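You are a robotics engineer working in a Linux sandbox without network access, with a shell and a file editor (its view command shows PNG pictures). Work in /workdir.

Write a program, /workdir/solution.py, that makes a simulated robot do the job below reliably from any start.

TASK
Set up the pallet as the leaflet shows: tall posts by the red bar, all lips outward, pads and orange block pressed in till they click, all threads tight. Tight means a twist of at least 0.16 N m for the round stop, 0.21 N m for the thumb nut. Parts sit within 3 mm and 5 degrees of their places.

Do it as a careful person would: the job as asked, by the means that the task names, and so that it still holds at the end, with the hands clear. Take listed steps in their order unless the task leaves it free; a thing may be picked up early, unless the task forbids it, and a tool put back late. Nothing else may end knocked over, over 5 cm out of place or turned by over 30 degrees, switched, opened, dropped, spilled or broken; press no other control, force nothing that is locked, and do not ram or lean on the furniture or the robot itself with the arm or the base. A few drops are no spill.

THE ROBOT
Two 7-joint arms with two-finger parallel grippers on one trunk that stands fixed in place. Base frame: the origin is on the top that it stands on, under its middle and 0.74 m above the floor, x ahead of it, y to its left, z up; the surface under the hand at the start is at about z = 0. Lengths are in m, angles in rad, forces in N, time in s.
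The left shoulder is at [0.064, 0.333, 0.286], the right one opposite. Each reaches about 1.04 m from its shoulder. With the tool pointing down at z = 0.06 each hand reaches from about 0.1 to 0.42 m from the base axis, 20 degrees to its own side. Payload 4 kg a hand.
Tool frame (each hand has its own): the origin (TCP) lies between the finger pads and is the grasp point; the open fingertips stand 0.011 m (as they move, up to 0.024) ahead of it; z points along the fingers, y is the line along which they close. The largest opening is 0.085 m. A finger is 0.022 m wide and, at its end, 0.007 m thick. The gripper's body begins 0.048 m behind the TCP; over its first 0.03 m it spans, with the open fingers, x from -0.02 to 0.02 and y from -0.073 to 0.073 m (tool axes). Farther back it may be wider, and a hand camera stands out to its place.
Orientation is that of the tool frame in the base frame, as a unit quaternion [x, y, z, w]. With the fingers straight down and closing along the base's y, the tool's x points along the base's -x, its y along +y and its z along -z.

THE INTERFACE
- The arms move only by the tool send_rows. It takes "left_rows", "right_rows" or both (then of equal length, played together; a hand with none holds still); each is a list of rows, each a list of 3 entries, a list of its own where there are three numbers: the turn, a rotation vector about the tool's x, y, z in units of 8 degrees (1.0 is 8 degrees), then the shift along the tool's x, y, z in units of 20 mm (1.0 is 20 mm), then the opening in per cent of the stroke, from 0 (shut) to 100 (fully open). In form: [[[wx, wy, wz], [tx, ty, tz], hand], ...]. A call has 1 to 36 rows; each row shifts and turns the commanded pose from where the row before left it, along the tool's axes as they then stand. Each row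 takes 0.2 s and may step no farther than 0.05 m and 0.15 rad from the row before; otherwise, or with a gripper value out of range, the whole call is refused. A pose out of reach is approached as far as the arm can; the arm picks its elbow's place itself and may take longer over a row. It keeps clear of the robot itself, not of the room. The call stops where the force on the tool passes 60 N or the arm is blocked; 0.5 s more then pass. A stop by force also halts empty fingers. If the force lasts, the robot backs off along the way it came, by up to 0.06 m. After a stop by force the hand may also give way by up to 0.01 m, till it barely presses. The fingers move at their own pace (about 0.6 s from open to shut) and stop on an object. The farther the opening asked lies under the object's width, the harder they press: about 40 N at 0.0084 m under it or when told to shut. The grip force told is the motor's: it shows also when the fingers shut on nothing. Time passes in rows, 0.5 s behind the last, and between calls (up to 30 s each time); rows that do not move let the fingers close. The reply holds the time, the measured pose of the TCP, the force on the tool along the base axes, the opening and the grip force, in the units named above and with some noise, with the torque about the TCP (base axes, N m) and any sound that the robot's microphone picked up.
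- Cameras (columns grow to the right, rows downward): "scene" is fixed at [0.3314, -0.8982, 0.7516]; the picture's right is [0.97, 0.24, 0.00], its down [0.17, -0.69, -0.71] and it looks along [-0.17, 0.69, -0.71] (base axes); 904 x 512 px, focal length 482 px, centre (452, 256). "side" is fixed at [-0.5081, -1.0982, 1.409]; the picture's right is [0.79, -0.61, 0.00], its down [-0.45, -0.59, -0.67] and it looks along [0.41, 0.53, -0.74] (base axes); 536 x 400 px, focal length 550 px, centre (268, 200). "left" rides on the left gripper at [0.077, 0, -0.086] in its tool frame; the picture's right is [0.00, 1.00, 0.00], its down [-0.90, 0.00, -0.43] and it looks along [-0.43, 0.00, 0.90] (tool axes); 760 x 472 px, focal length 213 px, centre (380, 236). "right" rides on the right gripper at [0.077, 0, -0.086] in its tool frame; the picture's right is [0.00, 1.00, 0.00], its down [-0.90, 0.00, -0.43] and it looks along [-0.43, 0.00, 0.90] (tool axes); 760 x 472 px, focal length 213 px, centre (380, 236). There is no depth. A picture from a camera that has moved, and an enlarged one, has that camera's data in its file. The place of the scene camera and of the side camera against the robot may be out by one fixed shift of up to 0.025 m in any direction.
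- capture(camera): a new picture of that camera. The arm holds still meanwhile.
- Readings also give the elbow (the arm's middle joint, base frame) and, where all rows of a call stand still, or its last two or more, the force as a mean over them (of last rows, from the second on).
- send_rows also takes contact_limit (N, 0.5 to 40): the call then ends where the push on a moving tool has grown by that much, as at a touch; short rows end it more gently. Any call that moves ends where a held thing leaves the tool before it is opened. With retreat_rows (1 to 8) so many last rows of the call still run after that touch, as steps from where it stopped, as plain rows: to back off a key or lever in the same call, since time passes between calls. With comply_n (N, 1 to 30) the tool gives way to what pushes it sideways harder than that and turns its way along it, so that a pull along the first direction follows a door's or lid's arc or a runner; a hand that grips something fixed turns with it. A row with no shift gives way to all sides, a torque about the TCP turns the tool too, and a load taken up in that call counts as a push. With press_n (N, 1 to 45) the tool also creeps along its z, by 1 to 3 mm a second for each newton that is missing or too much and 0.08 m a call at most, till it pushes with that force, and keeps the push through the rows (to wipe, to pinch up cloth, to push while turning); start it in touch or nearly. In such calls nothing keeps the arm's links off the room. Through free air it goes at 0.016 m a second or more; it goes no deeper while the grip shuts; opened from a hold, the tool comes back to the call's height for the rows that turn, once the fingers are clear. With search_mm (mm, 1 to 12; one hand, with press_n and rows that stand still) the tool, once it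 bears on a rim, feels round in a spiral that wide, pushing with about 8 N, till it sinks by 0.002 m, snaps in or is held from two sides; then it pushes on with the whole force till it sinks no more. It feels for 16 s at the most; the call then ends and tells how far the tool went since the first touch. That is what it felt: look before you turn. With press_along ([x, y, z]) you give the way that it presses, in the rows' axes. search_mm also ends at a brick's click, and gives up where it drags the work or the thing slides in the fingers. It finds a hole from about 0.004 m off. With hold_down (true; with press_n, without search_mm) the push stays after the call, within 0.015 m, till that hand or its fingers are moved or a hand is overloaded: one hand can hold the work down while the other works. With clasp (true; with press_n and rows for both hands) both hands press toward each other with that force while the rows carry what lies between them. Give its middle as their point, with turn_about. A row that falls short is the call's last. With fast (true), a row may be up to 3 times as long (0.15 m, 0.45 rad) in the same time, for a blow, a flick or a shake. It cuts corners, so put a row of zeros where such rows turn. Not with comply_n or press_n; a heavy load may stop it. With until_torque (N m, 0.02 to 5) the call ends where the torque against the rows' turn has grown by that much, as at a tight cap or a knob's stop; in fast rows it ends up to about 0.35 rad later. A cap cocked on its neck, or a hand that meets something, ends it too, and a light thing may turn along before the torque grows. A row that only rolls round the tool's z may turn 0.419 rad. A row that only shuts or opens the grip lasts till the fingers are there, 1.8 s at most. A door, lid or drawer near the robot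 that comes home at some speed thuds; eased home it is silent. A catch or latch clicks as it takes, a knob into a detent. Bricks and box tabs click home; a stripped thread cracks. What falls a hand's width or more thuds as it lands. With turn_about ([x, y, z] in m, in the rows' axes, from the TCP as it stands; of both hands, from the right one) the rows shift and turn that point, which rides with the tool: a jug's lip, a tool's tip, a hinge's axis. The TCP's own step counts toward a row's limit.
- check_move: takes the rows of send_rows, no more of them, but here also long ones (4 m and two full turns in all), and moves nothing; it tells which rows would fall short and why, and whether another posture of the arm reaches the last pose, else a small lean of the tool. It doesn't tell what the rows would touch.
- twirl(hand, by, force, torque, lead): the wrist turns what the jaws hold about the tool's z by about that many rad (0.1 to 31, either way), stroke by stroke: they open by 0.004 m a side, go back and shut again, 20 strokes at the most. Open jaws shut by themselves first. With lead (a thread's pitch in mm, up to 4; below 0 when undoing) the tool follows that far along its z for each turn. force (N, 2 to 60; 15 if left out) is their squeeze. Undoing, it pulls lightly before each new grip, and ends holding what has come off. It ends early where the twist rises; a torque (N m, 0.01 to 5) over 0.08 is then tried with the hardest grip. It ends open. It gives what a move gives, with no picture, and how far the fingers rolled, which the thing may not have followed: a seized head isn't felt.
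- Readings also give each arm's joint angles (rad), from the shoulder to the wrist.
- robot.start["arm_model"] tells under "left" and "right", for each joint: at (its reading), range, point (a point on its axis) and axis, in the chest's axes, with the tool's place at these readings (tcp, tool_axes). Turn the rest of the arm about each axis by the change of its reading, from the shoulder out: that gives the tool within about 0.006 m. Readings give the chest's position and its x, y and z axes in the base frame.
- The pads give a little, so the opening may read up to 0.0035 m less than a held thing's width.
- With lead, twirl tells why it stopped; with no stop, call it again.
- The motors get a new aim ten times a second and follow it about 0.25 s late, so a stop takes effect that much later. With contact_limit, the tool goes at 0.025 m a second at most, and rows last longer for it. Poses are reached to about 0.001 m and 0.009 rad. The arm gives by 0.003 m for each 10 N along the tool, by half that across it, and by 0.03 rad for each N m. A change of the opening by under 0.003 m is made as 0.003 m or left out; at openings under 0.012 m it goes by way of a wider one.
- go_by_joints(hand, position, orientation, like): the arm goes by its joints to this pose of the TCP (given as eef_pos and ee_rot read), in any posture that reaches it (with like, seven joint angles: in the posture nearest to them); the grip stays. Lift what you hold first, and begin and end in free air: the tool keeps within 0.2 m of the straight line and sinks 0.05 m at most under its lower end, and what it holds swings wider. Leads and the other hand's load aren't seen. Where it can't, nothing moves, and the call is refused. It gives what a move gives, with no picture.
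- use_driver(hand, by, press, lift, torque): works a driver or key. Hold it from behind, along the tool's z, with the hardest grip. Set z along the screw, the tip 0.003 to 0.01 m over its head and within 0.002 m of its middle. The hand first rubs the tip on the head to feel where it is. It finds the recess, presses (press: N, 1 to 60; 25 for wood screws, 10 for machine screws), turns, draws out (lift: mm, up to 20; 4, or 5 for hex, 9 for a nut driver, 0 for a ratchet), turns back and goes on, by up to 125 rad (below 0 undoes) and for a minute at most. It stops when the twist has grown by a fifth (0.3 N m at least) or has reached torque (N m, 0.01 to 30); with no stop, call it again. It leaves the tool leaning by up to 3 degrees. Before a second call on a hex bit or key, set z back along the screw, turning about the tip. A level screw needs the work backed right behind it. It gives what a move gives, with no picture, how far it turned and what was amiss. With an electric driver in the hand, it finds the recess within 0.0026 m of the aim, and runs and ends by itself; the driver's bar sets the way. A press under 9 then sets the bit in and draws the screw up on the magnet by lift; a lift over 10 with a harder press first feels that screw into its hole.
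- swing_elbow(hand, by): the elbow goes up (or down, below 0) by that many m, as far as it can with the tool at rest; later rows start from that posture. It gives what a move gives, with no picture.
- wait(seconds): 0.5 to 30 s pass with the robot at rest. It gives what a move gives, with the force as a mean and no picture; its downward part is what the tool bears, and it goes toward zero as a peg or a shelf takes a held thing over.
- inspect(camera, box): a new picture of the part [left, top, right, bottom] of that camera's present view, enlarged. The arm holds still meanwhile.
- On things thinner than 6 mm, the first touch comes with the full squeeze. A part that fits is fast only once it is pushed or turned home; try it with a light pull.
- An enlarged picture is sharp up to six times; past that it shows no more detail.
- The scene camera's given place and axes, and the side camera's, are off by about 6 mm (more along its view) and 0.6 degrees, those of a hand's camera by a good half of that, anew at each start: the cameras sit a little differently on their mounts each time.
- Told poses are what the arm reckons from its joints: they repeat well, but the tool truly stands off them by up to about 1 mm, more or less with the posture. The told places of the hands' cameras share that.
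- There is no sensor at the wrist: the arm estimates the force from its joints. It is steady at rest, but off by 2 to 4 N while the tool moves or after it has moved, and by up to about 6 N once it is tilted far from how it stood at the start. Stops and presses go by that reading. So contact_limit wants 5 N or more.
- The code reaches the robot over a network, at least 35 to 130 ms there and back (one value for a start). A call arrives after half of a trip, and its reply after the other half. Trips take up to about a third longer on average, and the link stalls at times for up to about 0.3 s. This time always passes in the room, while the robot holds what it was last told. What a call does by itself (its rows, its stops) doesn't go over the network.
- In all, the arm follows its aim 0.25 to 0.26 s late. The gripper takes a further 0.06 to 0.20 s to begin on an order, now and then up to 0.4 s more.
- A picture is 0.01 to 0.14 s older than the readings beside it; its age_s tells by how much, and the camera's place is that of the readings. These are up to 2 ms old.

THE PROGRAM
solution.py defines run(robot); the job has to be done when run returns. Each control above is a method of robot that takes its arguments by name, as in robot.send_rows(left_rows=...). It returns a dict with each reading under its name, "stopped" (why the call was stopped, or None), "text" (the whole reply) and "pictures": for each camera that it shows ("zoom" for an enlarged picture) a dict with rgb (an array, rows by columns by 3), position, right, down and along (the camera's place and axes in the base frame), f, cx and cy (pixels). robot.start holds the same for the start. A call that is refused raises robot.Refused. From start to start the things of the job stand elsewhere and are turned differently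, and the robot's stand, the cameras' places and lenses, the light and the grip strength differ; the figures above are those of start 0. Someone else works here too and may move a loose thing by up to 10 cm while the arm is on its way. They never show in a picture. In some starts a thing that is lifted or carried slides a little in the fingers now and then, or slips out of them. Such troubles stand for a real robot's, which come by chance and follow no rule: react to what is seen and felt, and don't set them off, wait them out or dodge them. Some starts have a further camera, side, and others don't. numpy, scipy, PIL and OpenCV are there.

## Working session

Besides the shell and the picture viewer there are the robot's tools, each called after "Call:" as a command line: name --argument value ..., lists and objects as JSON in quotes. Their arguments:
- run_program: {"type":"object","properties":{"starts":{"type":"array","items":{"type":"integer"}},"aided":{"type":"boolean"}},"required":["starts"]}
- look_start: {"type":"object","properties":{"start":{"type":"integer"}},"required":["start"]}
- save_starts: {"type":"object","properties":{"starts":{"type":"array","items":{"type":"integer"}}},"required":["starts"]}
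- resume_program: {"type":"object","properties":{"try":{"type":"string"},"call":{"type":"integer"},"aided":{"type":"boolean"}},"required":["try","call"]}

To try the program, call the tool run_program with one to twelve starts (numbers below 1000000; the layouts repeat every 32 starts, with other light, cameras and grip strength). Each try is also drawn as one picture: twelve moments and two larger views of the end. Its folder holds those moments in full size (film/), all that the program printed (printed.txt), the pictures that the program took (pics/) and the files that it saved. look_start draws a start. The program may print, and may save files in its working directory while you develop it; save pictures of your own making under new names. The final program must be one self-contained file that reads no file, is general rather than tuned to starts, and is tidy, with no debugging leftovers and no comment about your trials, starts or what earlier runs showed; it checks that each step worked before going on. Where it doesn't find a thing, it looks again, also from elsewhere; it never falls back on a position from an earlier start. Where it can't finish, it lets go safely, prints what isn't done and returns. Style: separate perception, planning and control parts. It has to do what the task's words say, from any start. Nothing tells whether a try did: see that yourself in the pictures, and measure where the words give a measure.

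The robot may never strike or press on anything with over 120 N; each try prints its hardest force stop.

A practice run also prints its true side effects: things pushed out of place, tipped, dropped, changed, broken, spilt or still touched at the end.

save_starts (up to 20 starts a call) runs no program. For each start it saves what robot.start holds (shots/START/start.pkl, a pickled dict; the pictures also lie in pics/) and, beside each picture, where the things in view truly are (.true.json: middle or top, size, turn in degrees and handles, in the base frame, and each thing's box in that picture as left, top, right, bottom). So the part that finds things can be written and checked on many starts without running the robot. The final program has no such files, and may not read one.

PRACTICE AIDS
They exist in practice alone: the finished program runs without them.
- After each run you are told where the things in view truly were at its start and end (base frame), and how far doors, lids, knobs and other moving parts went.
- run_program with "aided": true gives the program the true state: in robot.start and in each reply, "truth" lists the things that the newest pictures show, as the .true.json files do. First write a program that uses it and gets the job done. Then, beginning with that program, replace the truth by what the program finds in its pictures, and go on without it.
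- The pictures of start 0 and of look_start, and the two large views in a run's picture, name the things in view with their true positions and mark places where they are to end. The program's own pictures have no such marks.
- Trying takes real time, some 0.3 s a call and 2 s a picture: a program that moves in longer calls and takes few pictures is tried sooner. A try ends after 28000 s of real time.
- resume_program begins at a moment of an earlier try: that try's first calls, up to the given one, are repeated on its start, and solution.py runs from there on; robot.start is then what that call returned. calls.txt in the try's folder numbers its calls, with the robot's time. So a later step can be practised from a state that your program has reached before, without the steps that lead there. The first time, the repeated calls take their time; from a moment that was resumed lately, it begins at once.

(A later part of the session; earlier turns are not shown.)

Call:
run_program --starts '[13,16,19,22,24,25,26,27]'

```text
start 13: the program ran to its end; ended at 1687 s after 845 calls; force stops 0; side effects: none; picture: runs/029_start13/film.png
truly, at the start (base frame, m): pallet deck middle [0.255, -0.149, 0.03], turned -16.0 degrees; tall post middle [0.334, 0.206, 0.042], turned -2.0 degrees; tall post middle [0.464, 0.059, 0.042], turned 90.0 degrees; short post middle [0.111, 0.077, 0.031], turned -170.0 degrees; short post middle [0.245, 0.045, 0.037], turned -90.0 degrees; end bar middle [0.32, -0.433, 0.024], turned -90.0 degrees; rest pad middle [0.232, -0.301, 0.009], turned -92.0 degrees; rest pad middle [0.228, -0.48, 0.015], turned -90.0 degrees; rest pad middle [0.228, -0.53, 0.015], turned -90.0 degrees; rest pad middle [0.087, -0.556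, 0.009], turned -36.0 degrees; data block middle [0.441, -0.562, 0.01], turned -52.0 degrees; round stop middle [0.156, -0.521, 0.018], turned 15.0 degrees; thumb nut middle [0.299, -0.646, 0.009], turned 138.0 degrees; thumb nut middle [0.377, -0.335, 0.009], turned 176.0 degrees; post holder middle [0.29, 0.09, 0.009], turned -90.0 degrees; leaflet middle [0.584, -0.244, 0.133], turned -100.0 degrees
truly, at the end (base frame, m): pallet deck middle [0.254, -0.15, 0.03], turned -16.0 degrees; tall post middle [0.174, -0.185, 0.056], turned 164.0 degrees; tall post middle [0.204, -0.077, 0.056], turned -16.0 degrees; short post middle [0.289, -0.219, 0.045], turned 164.0 degrees; short post middle [0.32, -0.111, 0.045], turned -16.0 degrees; end bar middle [0.132, -0.115, 0.036], turned -16.0 degrees; rest pad middle [0.204, -0.08, 0.08], turned 40.0 degrees; rest pad middle [0.29, -0.216, 0.058], turned -135.0 degrees; rest pad middle [0.174, -0.182, 0.08], turned 31.0 degrees; rest pad middle [0.319, -0.113, 0.058], turned 127.0 degrees; data block middle [0.247, -0.148, 0.028], turned -16.0 degrees; round stop middle [0.362, -0.181, 0.056], turned -69.0 degrees; thumb nut middle [0.139, -0.088, 0.054], turned 47.0 degrees; thumb nut middle [0.124, -0.141, 0.054], turned 45.0 degrees; dowels bin middle [0.663, 0.26, 0.363], turned -90.0 degrees
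The pallet is set up.

start 16: the program ran to its end; ended at 1738 s after 823 calls; force stops 0; side effects: none; picture: runs/029_start16/film.png
truly, at the start (base frame, m): pallet deck middle [0.297, -0.019, 0.03], turned 84.0 degrees; tall post middle [0.325, 0.44, 0.017], turned -98.0 degrees; tall post middle [0.429, 0.203, 0.042], turned -18.0 degrees; short post middle [0.061, 0.202, 0.031], turned 77.0 degrees; short post middle [0.246, 0.137, 0.019], turned 20.0 degrees; end bar middle [0.352, -0.249, 0.024], turned -93.0 degrees; rest pad middle [0.131, -0.26, 0.009], turned -164.0 degrees; rest pad middle [0.228, -0.28, 0.015], turned -90.0 degrees; rest pad middle [0.228, -0.33, 0.015], turned -90.0 degrees; rest pad middle [0.286, -0.455, 0.009], turned -155.0 degrees; data block middle [0.502, -0.371, 0.01], turned -144.0 degrees; round stop middle [0.389, -0.438, 0.018], turned 156.0 degrees; thumb nut middle [0.168, -0.326, 0.009], turned -141.0 degrees; thumb nut middle [0.168, -0.412, 0.009], turned -93.0 degrees; leaflet middle [0.563, -0.065, 0.133], turned -83.0 degrees; bushes bin middle [0.663, -0.46, 0.363], turned -90.0 degrees
truly, at the end (base frame, m): pallet deck middle [0.297, -0.019, 0.03], turned 84.0 degrees; tall post middle [0.346, -0.092, 0.056], turned -96.0 degrees; tall post middle [0.235, -0.08, 0.056], turned 84.0 degrees; short post middle [0.248, 0.039, 0.045], turned 84.0 degrees; short post middle [0.358, 0.027, 0.045], turned -96.0 degrees; end bar middle [0.283, -0.146, 0.036], turned -97.0 degrees; rest pad middle [0.237, -0.081, 0.08], turned -60.0 degrees; rest pad middle [0.251, 0.039, 0.058], turned -156.0 degrees; rest pad middle [0.355, 0.027, 0.058], turned -142.0 degrees; rest pad middle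 [0.343, -0.092, 0.08], turned -113.0 degrees; data block middle [0.296, -0.027, 0.028], turned 84.0 degrees; round stop middle [0.309, 0.093, 0.056], turned -124.0 degrees; thumb nut middle [0.256, -0.143, 0.054], turned -34.0 degrees; thumb nut middle [0.311, -0.149, 0.054], turned 55.0 degrees; dowels bin middle [0.663, 0.46, 0.363], turned -90.0 degrees; bushes bin middle [0.663, -0.46, 0.363], turned -90.0 degrees
The pallet is set up.

start 19: the program ran to its end; ended at 1675 s after 809 calls; force stops 0; side effects: none; picture: runs/029_start19/film.png
truly, at the start (base frame, m): pallet deck middle [0.216, -0.093, 0.03], turned 90.0 degrees; tall post middle [0.358, 0.35, 0.042], turned -12.0 degrees; tall post middle [0.367, 0.132, 0.048], turned -82.0 degrees; short post middle [0.12, 0.241, 0.031], turned -101.0 degrees; short post middle [0.117, 0.117, 0.031], turned 25.0 degrees; end bar middle [0.32, -0.333, 0.024], turned -90.0 degrees; rest pad middle [0.165, -0.296, 0.009], turned -41.0 degrees; rest pad middle [0.296, -0.272, 0.009], turned 42.0 degrees; rest pad middle [0.134, -0.37, 0.009], turned 157.0 degrees; rest pad middle [0.219, -0.542, 0.009], turned -11.0 degrees; data block middle [0.346, -0.531, 0.01], turned -3.0 degrees; round stop middle [0.49, -0.323, 0.018], turned 37.0 degrees; thumb nut middle [0.424, -0.11, 0.009], turned -51.0 degrees; thumb nut middle [0.407, -0.55, 0.009], turned -131.0 degrees; leaflet middle [0.581, -0.081, 0.133], turned -92.0 degrees; bushes bin middle [0.663, -0.56, 0.363], turned -90.0 degrees
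truly, at the end (base frame, m): pallet deck middle [0.217, -0.092, 0.03], turned 90.0 degrees; tall post middle [0.16, -0.16, 0.056], turned 90.0 degrees; tall post middle [0.273, -0.161, 0.056], turned -90.0 degrees; short post middle [0.162, -0.04, 0.045], turned 89.0 degrees; short post middle [0.273, -0.04, 0.045], turned -91.0 degrees; end bar middle [0.216, -0.22, 0.036], turned -90.0 degrees; rest pad middle [0.163, -0.16, 0.08], turned 77.0 degrees; rest pad middle [0.27, -0.161, 0.08], turned -52.0 degrees; rest pad middle [0.27, -0.04, 0.058], turned 140.0 degrees; rest pad middle [0.165, -0.04, 0.058], turned -168.0 degrees; data block middle [0.217, -0.1, 0.028], turned -90.0 degrees; round stop middle [0.218, 0.02, 0.056], turned -79.0 degrees; thumb nut middle [0.188, -0.22, 0.054], turned -125.0 degrees; thumb nut middle [0.244, -0.22, 0.054], turned -87.0 degrees; dowels bin middle [0.663, 0.36, 0.363], turned -90.0 degrees; bushes bin middle [0.663, -0.56, 0.363], turned -90.0 degrees
The pallet is set up.

start 22: the program ran to its end; ended at 1931 s after 1039 calls; force stops 0; side effects: none; picture: runs/029_start22/film.png
truly, at the start (base frame, m): pallet deck middle [0.244, -0.129, 0.03], turned 177.0 degrees; tall post middle [0.342, 0.246, 0.048], turned -87.0 degrees; tall post middle [0.426, 0.173, 0.017], turned 70.0 degrees; short post middle [0.087, 0.232, 0.031], turned -113.0 degrees; short post middle [0.142, 0.048, 0.031], turned 166.0 degrees; end bar middle [0.32, -0.333, 0.024], turned -90.0 degrees; rest pad middle [0.194, -0.259, 0.009], turned -89.0 degrees; rest pad middle [0.228, -0.38, 0.015], turned -90.0 degrees; rest pad middle [0.228, -0.43, 0.015], turned -90.0 degrees; rest pad middle [0.326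, -0.536, 0.009], turned -137.0 degrees; data block middle [0.468, -0.448, 0.01], turned 52.0 degrees; round stop middle [0.159, -0.5, 0.018], turned -74.0 degrees; thumb nut middle [0.181, -0.557, 0.009], turned 171.0 degrees; thumb nut middle [0.154, -0.442, 0.009], turned 33.0 degrees; leaflet middle [0.569, 0.03, 0.133], turned -85.0 degrees; bushes bin middle [0.663, -0.56, 0.363], turned -90.0 degrees
truly, at the end (base frame, m): pallet deck middle [0.244, -0.129, 0.03], turned 177.0 degrees; tall post middle [0.342, 0.246, 0.048], turned -87.0 degrees; tall post middle [0.426, 0.173, 0.017], turned 70.0 degrees; short post middle [0.087, 0.232, 0.031], turned -113.0 degrees; short post middle [0.112, 0.097, 0.031], turned 90.0 degrees; end bar middle [0.372, -0.135, 0.036], turned -3.0 degrees; rest pad middle [0.391, 0.039, 0.009], turned 94.0 degrees; rest pad middle [0.293, 0.039, 0.009], turned 91.0 degrees; rest pad middle [0.194, 0.04, 0.009], turned 153.0 degrees; rest pad middle [0.326, -0.536, 0.009], turned -137.0 degrees; data block middle [0.252, -0.129, 0.028], turned -4.0 degrees; round stop middle [0.254, -0.235, 0.018], turned -86.0 degrees; thumb nut middle [0.373, -0.107, 0.054], turned -131.0 degrees; thumb nut middle [0.37, -0.163, 0.054], turned 97.0 degrees; dowels bin middle [0.663, 0.36, 0.363], turned -90.0 degrees; bushes bin middle [0.663, -0.56, 0.363], turned -90.0 degrees
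Stopped: the stop could not be mounted.
Not mounted: stop, tall post, tall post, short post, short post, pad, pad, pad, pad.

start 24: the program ran to its end; ended at 2065 s after 1051 calls; force stops 0; side effects: none; picture: runs/029_start24/film.png
truly, at the start (base frame, m): pallet deck middle [0.176, -0.074, 0.03], turned -92.0 degrees; tall post middle [0.408, 0.31, 0.042], turned -88.0 degrees; tall post middle [0.507, 0.13, 0.042], turned 9.0 degrees; short post middle [0.049, 0.151, 0.031], turned -56.0 degrees; short post middle [0.245, 0.145, 0.037], turned -90.0 degrees; end bar middle [0.326, -0.283, 0.024], turned -89.0 degrees; rest pad middle [0.144, -0.329, 0.009], turned 101.0 degrees; rest pad middle [0.185, -0.291, 0.009], turned 25.0 degrees; rest pad middle [0.159, -0.402, 0.009], turned -22.0 degrees; rest pad middle [0.318, -0.502, 0.009], turned -165.0 degrees; data block middle [0.368, -0.446, 0.016], turned -85.0 degrees; round stop middle [0.297, -0.418, 0.031], turned -178.0 degrees; thumb nut middle [0.226, -0.267, 0.014], turned 11.0 degrees; thumb nut middle [0.319, -0.56, 0.009], turned 9.0 degrees; bushes bin middle [0.663, -0.56, 0.363], turned -90.0 degrees; leaflet middle [0.577, -0.153, 0.133], turned -92.0 degrees
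truly, at the end (base frame, m): pallet deck middle [0.176, -0.075, 0.03], turned -92.0 degrees; tall post middle [0.235, -0.009, 0.056], turned -92.0 degrees; tall post middle [0.123, -0.005, 0.056], turned 87.0 degrees; short post middle [0.119, -0.124, 0.045], turned 88.0 degrees; short post middle [0.23, -0.129, 0.045], turned -92.0 degrees; end bar middle [0.182, 0.053, 0.036], turned -92.0 degrees; rest pad middle [0.227, -0.129, 0.058], turned 49.0 degrees; rest pad middle [0.126, -0.005, 0.08], turned 31.0 degrees; rest pad middle [0.232, -0.009, 0.08], turned -59.0 degrees; rest pad middle [0.122, -0.124, 0.058], turned -17.0 degrees; data block middle [0.177, -0.067, 0.028], turned 87.0 degrees; round stop middle [0.172, -0.187, 0.056], turned 6.0 degrees; thumb nut middle [0.154, 0.054, 0.054], turned 98.0 degrees; thumb nut middle [0.21, 0.052, 0.054], turned -27.0 degrees; dowels bin middle [0.663, 0.36, 0.363], turned -90.0 degrees; bushes bin middle [0.663, -0.56, 0.363], turned -90.0 degrees
The pallet is set up.

start 25: the program ran to its end; ended at 1726 s after 790 calls; force stops 0; side effects: none; picture: runs/029_start25/film.png
truly, at the start (base frame, m): pallet deck middle [0.286, 0.032, 0.03], turned -87.0 degrees; tall post middle [0.393, 0.433, 0.042], turned -120.0 degrees; tall post middle [0.428, 0.228, 0.042], turned 47.0 degrees; short post middle [0.177, 0.433, 0.031], turned -67.0 degrees; short post middle [0.245, 0.245, 0.037], turned -90.0 degrees; end bar middle [0.291, -0.23, 0.024], turned 119.0 degrees; rest pad middle [0.167, -0.211, 0.009], turned -104.0 degrees; rest pad middle [0.09, -0.137, 0.009], turned 59.0 degrees; rest pad middle [0.039, -0.24, 0.009], turned 0.0 degrees; rest pad middle [0.333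, -0.454, 0.009], turned 169.0 degrees; data block middle [0.539, -0.303, 0.01], turned 137.0 degrees; round stop middle [0.153, -0.439, 0.018], turned -52.0 degrees; thumb nut middle [0.418, -0.075, 0.009], turned 157.0 degrees; thumb nut middle [0.158, -0.087, 0.009], turned -17.0 degrees; leaflet middle [0.581, 0.092, 0.133], turned -90.0 degrees; bushes bin middle [0.663, -0.46, 0.363], turned -90.0 degrees
truly, at the end (base frame, m): pallet deck middle [0.285, 0.032, 0.03], turned -87.0 degrees; tall post middle [0.337, 0.103, 0.056], turned -87.0 degrees; tall post middle [0.225, 0.096, 0.056], turned 93.0 degrees; short post middle [0.233, -0.023, 0.045], turned 93.0 degrees; short post middle [0.345, -0.017, 0.045], turned -86.0 degrees; end bar middle [0.278, 0.159, 0.036], turned -87.0 degrees; rest pad middle [0.236, -0.023, 0.058], turned 114.0 degrees; rest pad middle [0.228, 0.096, 0.08], turned 132.0 degrees; rest pad middle [0.342, -0.017, 0.058], turned -102.0 degrees; rest pad middle [0.334, 0.103, 0.08], turned 15.0 degrees; data block middle [0.285, 0.04, 0.028], turned -87.0 degrees; round stop middle [0.292, -0.08, 0.056], turned 127.0 degrees; thumb nut middle [0.306, 0.161, 0.054], turned 106.0 degrees; thumb nut middle [0.25, 0.158, 0.054], turned -121.0 degrees; bushes bin middle [0.663, -0.46, 0.363], turned -90.0 degrees
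The pallet is set up.

start 26: the program ran to its end; ended at 1756 s after 810 calls; force stops 0; side effects: none; picture: runs/029_start26/film.png
truly, at the start (base frame, m): pallet deck middle [0.326, -0.189, 0.03], turned -102.0 degrees; tall post middle [0.333, 0.241, 0.042], turned 145.0 degrees; tall post middle [0.326, 0.037, 0.048], turned -93.0 degrees; short post middle [0.133, 0.083, 0.031], turned -60.0 degrees; short post middle [0.171, -0.122, 0.031], turned 136.0 degrees; end bar middle [0.38, -0.413, 0.024], turned 71.0 degrees; rest pad middle [0.248, -0.425, 0.015], turned -84.0 degrees; rest pad middle [0.138, -0.483, 0.009], turned 43.0 degrees; rest pad middle [0.064, -0.481, 0.009], turned -8.0 degrees; rest pad middle [0.052, -0.57, 0.009], turned -123.0 degrees; data block middle [0.113, -0.642, 0.01], turned 90.0 degrees; round stop middle [0.471, -0.719, 0.018], turned -65.0 degrees; thumb nut middle [0.142, -0.217, 0.009], turned -8.0 degrees; thumb nut middle [0.18, -0.388, 0.009], turned -100.0 degrees; leaflet middle [0.595, -0.237, 0.133], turned -90.0 degrees; bushes bin middle [0.663, -0.66, 0.363], turned -90.0 degrees
truly, at the end (base frame, m): pallet deck middle [0.326, -0.189, 0.03], turned -102.0 degrees; tall post middle [0.394, -0.134, 0.056], turned -101.0 degrees; tall post middle [0.284, -0.111, 0.056], turned 78.0 degrees; short post middle [0.26, -0.229, 0.045], turned 78.0 degrees; short post middle [0.37, -0.251, 0.045], turned -102.0 degrees; end bar middle [0.352, -0.064, 0.036], turned 78.0 degrees; rest pad middle [0.287, -0.111, 0.08], turned 4.0 degrees; rest pad middle [0.367, -0.25, 0.058], turned 90.0 degrees; rest pad middle [0.263, -0.229, 0.058], turned -112.0 degrees; rest pad middle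 [0.391, -0.133, 0.08], turned -43.0 degrees; data block middle [0.327, -0.181, 0.028], turned -102.0 degrees; round stop middle [0.303, -0.299, 0.056], turned 105.0 degrees; thumb nut middle [0.379, -0.069, 0.054], turned 80.0 degrees; thumb nut middle [0.324, -0.058, 0.054], turned 31.0 degrees; dowels bin middle [0.663, 0.26, 0.363], turned -90.0 degrees
The pallet is set up.

start 27: the program ran to its end; ended at 1660 s after 806 calls; force stops 0; side effects: none; picture: runs/029_start27/film.png
truly, at the start (base frame, m): pallet deck middle [0.201, 0.073, 0.03], turned 99.0 degrees; tall post middle [0.306, 0.47, 0.042], turned 125.0 degrees; tall post middle [0.335, 0.295, 0.048], turned -90.0 degrees; short post middle [0.189, 0.469, 0.031], turned -114.0 degrees; short post middle [0.147, 0.323, 0.031], turned -176.0 degrees; end bar middle [0.404, -0.17, 0.018], turned 142.0 degrees; rest pad middle [0.228, -0.18, 0.015], turned -90.0 degrees; rest pad middle [0.228, -0.23, 0.015], turned -90.0 degrees; rest pad middle [0.123, -0.251, 0.009], turned -100.0 degrees; rest pad middle [0.328, -0.409, 0.009], turned -6.0 degrees; data block middle [0.408, -0.385, 0.01], turned 112.0 degrees; round stop middle [0.164, -0.395, 0.018], turned 125.0 degrees; thumb nut middle [0.399, -0.264, 0.009], turned 97.0 degrees; thumb nut middle [0.3, -0.186, 0.022], turned 51.0 degrees; bushes bin middle [0.663, -0.41, 0.363], turned -90.0 degrees; leaflet middle [0.542, 0.153, 0.133], turned -94.0 degrees
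truly, at the end (base frame, m): pallet deck middle [0.202, 0.073, 0.03], turned 99.0 degrees; tall post middle [0.157, -0.003, 0.056], turned 99.0 degrees; tall post middle [0.267, 0.014, 0.056], turned -81.0 degrees; short post middle [0.139, 0.115, 0.045], turned 99.0 degrees; short post middle [0.249, 0.133, 0.045], turned -81.0 degrees; end bar middle [0.221, -0.054, 0.036], turned 99.0 degrees; rest pad middle [0.141, 0.116, 0.058], turned 61.0 degrees; rest pad middle [0.246, 0.132, 0.058], turned -119.0 degrees; rest pad middle [0.264, 0.014, 0.08], turned -168.0 degrees; rest pad middle [0.16, -0.003, 0.08], turned 41.0 degrees; data block middle [0.203, 0.065, 0.028], turned -81.0 degrees; round stop middle [0.184, 0.183, 0.056], turned -122.0 degrees; thumb nut middle [0.194, -0.058, 0.054], turned 59.0 degrees; thumb nut middle [0.249, -0.049, 0.054], turned 14.0 degrees; bushes bin middle [0.663, -0.41, 0.363], turned -90.0 degrees; dowels bin middle [0.663, 0.51, 0.363], turned -90.0 degrees
The pallet is set up.
```

```bash
cd /workdir; cat > tools/chk.py <<'EOF'
EOF
python3 tools/lg.py 029_start22 -a | grep -vE "hop|from \[|firm|locate|flips|there\?" | sed -n '/===== stop/,$p' | cut -c1-190 | head -70; python3 tools/lg.py '029_start*' | grep -E "^##|TROUBLE|search|refused|stopped|push|dump|end " | cut -c1-170
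```

```text
1271 ===== stop
1271 plan right Stop cost 3.7 grasp [0. -16.5 65.3][180. -45. 90.] 0.8 pick 1.1
1282 descent None [0.2 -0.1 -0.1 -0.3 -2.5 -0.3] [-1.1 -1.6 1.7]
1284 gripped stop 34.7 [-1.09 -1.79 1.8] 38.2
1286 TROUBLE stop the stop is not where it was
1306 spots [('cream', [167, -491, 29])]
1317 found stop 0.9 [183.4 -462.7 17.5][90. 8. -29.2] [179, 180, 181]
1317 plan right Stop cost 3.0 grasp [0. -12.2 52.5][180. 45. -90.] 0.1 pick 1.3
1327 descent None [0.2 -0.1 0.5 6.4 4.2 2.1] [-1.9 -2.4 -0.5]
1330 gripped stop 34.7 [-2.21 -2.02 -0.3] 38.3
1334 in hand 0.95 184 [0.1 0.4 -0.2 2.3 5.1 -3.2] 34.7
1340 TROUBLE stop the stop is not where it was
1357 gone pad
1357 spots [('cream', [251, -237, 17]), ('blue', [166, -272, 9])]
1374 found stop 0.93 [284. -232.3 17.5][-90. 3.1 93.5] [187, 189, 192]
1374 found pad 0.87 [164.8 -271. 10.8][180. -0. -78.7] [188, 190, 191, 193]
1374 plan left [392.1 38. 10.8][180. 0. 90.] cost 4.8 grasp [0. 0.1 -18.2][0. -15. -90.] 0.2 pick 0.3
1394 descent None [-0.4 -0.4 0.9 1. -9.5 3.3] [-1.5 -0.5 0.2]
1397 gripped pad 16.8 [-1.31 -1.89 -0.3] 37.1
1400 in hand 0.88 196 [-0.4 0.2 -0. 0.1 -2.2 -0.1] 16.8
1409 in hand 0.89 197 [-0.2 -0.6 -0. -0.6 -2.9 0.6] 16.8
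1412 put [-0.1 -1.2 -0.4 -4.1 -1.5 1.5] [-0.5 1.4 2.3]
1416 plan left [292.1 38.2 7.][0. 0. 90.] cost 7.8 grasp [0. 0.8 28.8][180. -15. 90.] 0.6 pick 1.9
1434 descent None [0.1 0.1 0.2 -0.4 2.2 6.7] [-1.6 -0.8 3.]
1436 gripped pad 17.1 [-1.08 -1.51 0.52] 37.6
1440 in hand 0.86 202 [-0. 0.4 0. 0.1 4.7 0.2] 17.1
1450 in hand 0.87 203 [-0.6 -0.5 -0.1 -1. 5.8 -1.] 17.1
1453 put [0.5 0.3 -1. 6.1 -2.6 -3.8] [-3.4 -0.6 1.9]
1458 plan right [112.2 98.5 12.][0. 0. 90.] cost 5.3 grasp [0. 0. 35.4][180. 0. -90.] 0.1 pick 0.0
1479 descent None [0. -0.5 0.3 -3.7 -5.2 -1.8] [-0.6 -1. 0.8]
1482 gripped short post 33.9 [-1.28 -0.62 0.14] 37.7
1486 in hand 0.88 208 [-0.5 -0.3 -0.1 -0.6 10.3 0.9] 33.9
1491 in hand 0.9 209 [-0.3 -0.8 -0. -2.8 -0.2 -0.6] 33.9
1494 put [-0.3 0.9 -0.4 4.5 -0.8 -3.8] [0. -0.8 0.4]
1499 plan left [192.1 38.4 7.][0. 0. 90.] cost 7.8 grasp [0. 0.8 28.8][180. 15. -90.] 0.6 pick 1.9
1520 descent None [0.9 0. 1. -2.6 -0.2 1.5] [-1.3 0.9 2.6]
1522 gripped pad 16.8 [-1.23 0.93 1.37] 37.7
1526 in hand 0.87 214 [-0.8 -0.4 -0.1 -0.3 0.6 0.4] 16.8
1536 in hand 0.85 215 [0.3 0.1 -0. 0.6 -1.2 -0.5] 16.8
1539 put [0.4 0.6 -0.8 2.5 2. -1.5] [-1.4 0. 1.1]
1544 plan right [192.1 38.4 7.][0. 0. 90.] cost 5.0 grasp [0. 0. 20.8][180. 0. 90.] 0.0 pick 0.0
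1566 descent None [-0.3 -0.1 0.3 4. -6.7 1.8] [-1. -1.2 0.]
1569 gripped pad 17.9 [-1.27 -0.79 0.02] 37.9
1572 in hand 0.76 220 [-0.5 0.8 -0.1 -0.6 0.8 0.2] 17.9
1574 in hand 0.78 221 [-0.6 0.2 -0.1 -0.8 1.1 0.1] 17.9
1577 put [-0.4 0.1 -0.6 0.6 -3.4 -6.4] [-1.2 -0.4 0.2]
1582 plan right [192.1 38.4 7.][0. 0. 90.] cost 5.0 grasp [0. 0. 20.8][180. 0. -90.] 0.0 pick 0.0
1600 descent None [-0.9 0.6 0.5 0.7 4.1 7.8] [-0.9 0.3 0.3]
1602 gripped pad 17.1 [-0.7 -0.09 0.67] 38.2
1606 in hand 0.87 226 [-0.1 -0.2 -0. 0. -2.7 0.] 17.1
1608 in hand 0.86 227 [-0.4 0.1 -0.1 0.4 -0.7 0.] 16.8
1610 put [0.2 -0.1 0. -4.4 0.6 1.9] [-0.8 -0.3 0.3]
1616 plan right [192.1 38.4 7.][0. 0. 90.] cost 5.0 grasp [0. 0. 20.8][180. 0. 90.] 0.0 pick 0.0
1638 descent None [1. -0.3 0.2 1.2 5.2 -1.4] [-0.5 -0.7 -0.3]
1640 gripped pad 17.9 [-0.26 -0.58 -0.15] 37.9
1643 in hand 0.8 232 [-0.8 1.4 -0.1 1.3 1.2 0.9] 17.9
1645 in hand 0.78 233 [-0.3 -0.3 -0.1 -0.1 -0.4 0.8] 17.9
1648 put [0.3 0.3 0.1 -4.1 7.5 -2.9] [-0.6 0.3 -0.1]
1653 plan right [192.1 38.4 7.][0. 0. 90.] cost 5.0 grasp [0. 0. 20.8][180. 0. 90.] 0.0 pick 0.0
1672 descent None [0.2 0.1 -0.2 -1.3 7.6 -3.4] [-2.6 0.1 0.1]
1674 gripped pad 16.8 [-2.11 -0.5 -0.64] 37.3
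1677 in hand 0.86 238 [-0.7 -0.8 -0.1 -1.6 2.2 -0.1] 16.8
1679 in hand 0.86 239 [0.1 0.1 -0. -0.4 -1.4 -0.] 16.8
1682 put [0.2 -0.4 0.2 -1.9 -0.7 6.4] [-2.4 -0.4 0.1]
1686 plan left [192.1 38.4 7.][0. 0. 90.] cost 5.0 grasp [0. 4. 20.8][180. 0. 90.] 0.0 pick 0.0
1706 descent None [-0.2 0.3 0.6 0.3 -1.4 -3.3] [-1.8 -1.8 1.7]
1709 gripped pad 17.6 [-2.49 -1.66 1.09] 36.9
1713 in hand 0.84 244 [0.3 1.1 0.1 3.9 -2.5 0.2] 17.6
1719 in hand 0.83 245 [0.1 -0.5 0. 2. -0.9 0.2] 17.6
1722 put [-0. -0.1 -0.9 -4.4 5.8 4.4] [-1. 0.2 2.1]
## 029_start13
1002 refused right [0.08 0.72 0.56 2.23 0.25 0.86 -2.68] [-0.18 0.43 0.05 2.06 -0.77 1.21 -0.62] [178.4 -514.4 94.7][-172.1 -44.6 -170.7] [364.6 -192.6 201.8][179.7 45.2 
1687 end 338 MB cpu 79
## 029_start16
350 press search off [-0.5 0.3 -0.4] [0.27 -0.71 0.5] it sank and bears again
1738 end 364 MB cpu 87
## 029_start19
1556 refused right [-1.02 0.42 0.06 2.17 -0.18 0.8 -0.3] [-0.49 1.22 0. 2.16 -0.96 1.54 2.17] [219.1 -540.9 103.5][179.7 15.3 -87.2] [312.3 -176.1 157.8][-83.4 -22.9 3.3]
1674 end 360 MB cpu 73
## 029_start22
437 hop right dq 1.27 dp 1.3 [-0. -0. -0. 0. 0. -0. 1.3] stopped (right hand): the held thing left the tool
437 TROUBLE block the block is not where it was
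520 TROUBLE bar the bar is not where it was
942 hop right dq 0.0 dp 0.8 [-0. 0. -0. -0. -0. 0. 0.] stopped (right hand): the held thing left the tool
942 TROUBLE nut the nut is not where it was
1286 TROUBLE stop the stop is not where it was
1340 hop right dq 1.0 dp 169.7 [-0.6 -0. 0.2 0.1 -0. -0.1 -1.] stopped (right hand): the held thing left the tool
1340 TROUBLE stop the stop is not where it was
1920 stopped the force on the tool changed by as much as was asked; the commanded pose now lies on the row's line, as far along as the tool got 0.0171
1931 end 388 MB cpu 149
## 029_start24
679 TROUBLE nut the nut is not where it was
736 refused left [1.14 0.65 -0.05 1.9 -2.59 -0.03 -0.03] [0.97 0.69 0. 1.55 -1.37 0.72 -0.96] [285.1 -224. 99.9][163.3 28.6 78.9] [274.9 -338.8 240.6][159.8 52.7 48.]
746 refused left [0.36 1.15 -1.36 1.51 -2.19 -0.44 0.47] [0.63 1.04 -0.91 1.36 -1.16 0.25 -0.54] [275.4 -339.1 240.4][160.1 52.9 47.9] [245.3 -443.2 283.4][123.3 56. 11.1
757 refused left [0.51 1.33 -1.44 1.36 -1.92 -0.24 0.6] [0.59 1.18 -0.84 1.21 -1.16 0.64 -0.81] [245.9 -442.7 283.6][122.8 56.2 11.1] [261.9 -435. 277.][133.9 80.1 15.7]
1125 TROUBLE stop the stop has shifted
1377 hop left dq 0.98 dp 268.9 [-0.6 0.2 0. -0.3 -0. 0.1 -1.] stopped (left hand): the held thing left the tool
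1377 TROUBLE tall post the tall post is not where it was
1515 hop left dq 1.99 dp 244.4 [0.2 0.5 -0. -0.8 0.9 0.4 -2.] stopped (left hand): the held thing left the tool
1515 TROUBLE tall post the tall post is not where it was
1568 refused right [0.27 0.66 -0.03 2.26 -1.64 0.73 -0.31] [0.84 0.55 0.02 1.86 -0.6 1.35 2.61] [372.2 -16.4 93.][180. 45.1 -90.] [131.6 -3.4 189.6][179.4 -45. 178.3]
1680 stopped the held thing left the tool 0.0
1681 TROUBLE short post the short post is not where it was
2065 end 332 MB cpu 99
## 029_start25
366 press search off [0.9 0. -0.5] [0.64 -0.08 0.92] it sank and bears again
983 TROUBLE nut the nut does not get tight
1726 end 332 MB cpu 71
## 029_start26
309 press search off [0.1 -1.3 0.] [-0.6 0.26 3.94] it sank and bears again
1408 press search off [-0.2 -0.4 -0.6] [-0.99 -0.54 0.83] it sank and bears again
1620 press search off [-1.9 1.6 0.3] [0.96 -0.09 4.13] it sank and bears again
1639 TROUBLE pad the pad has shifted
1663 refused right [-0.96 0.42 0.76 2.25 -0.2 1.11 -2.8] [-0.03 0.42 0.41 2.19 -0.28 1.09 -0.] [64.2 -487.6 145.1][-179.6 -29.7 90.6] [254. -353.8 135.9][179.4 28.5 -37.1
1756 end 334 MB cpu 76
## 029_start27
364 TROUBLE nut the nut is not where it was
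1450 TROUBLE pad the pad has shifted
1660 end 337 MB cpu 71
```

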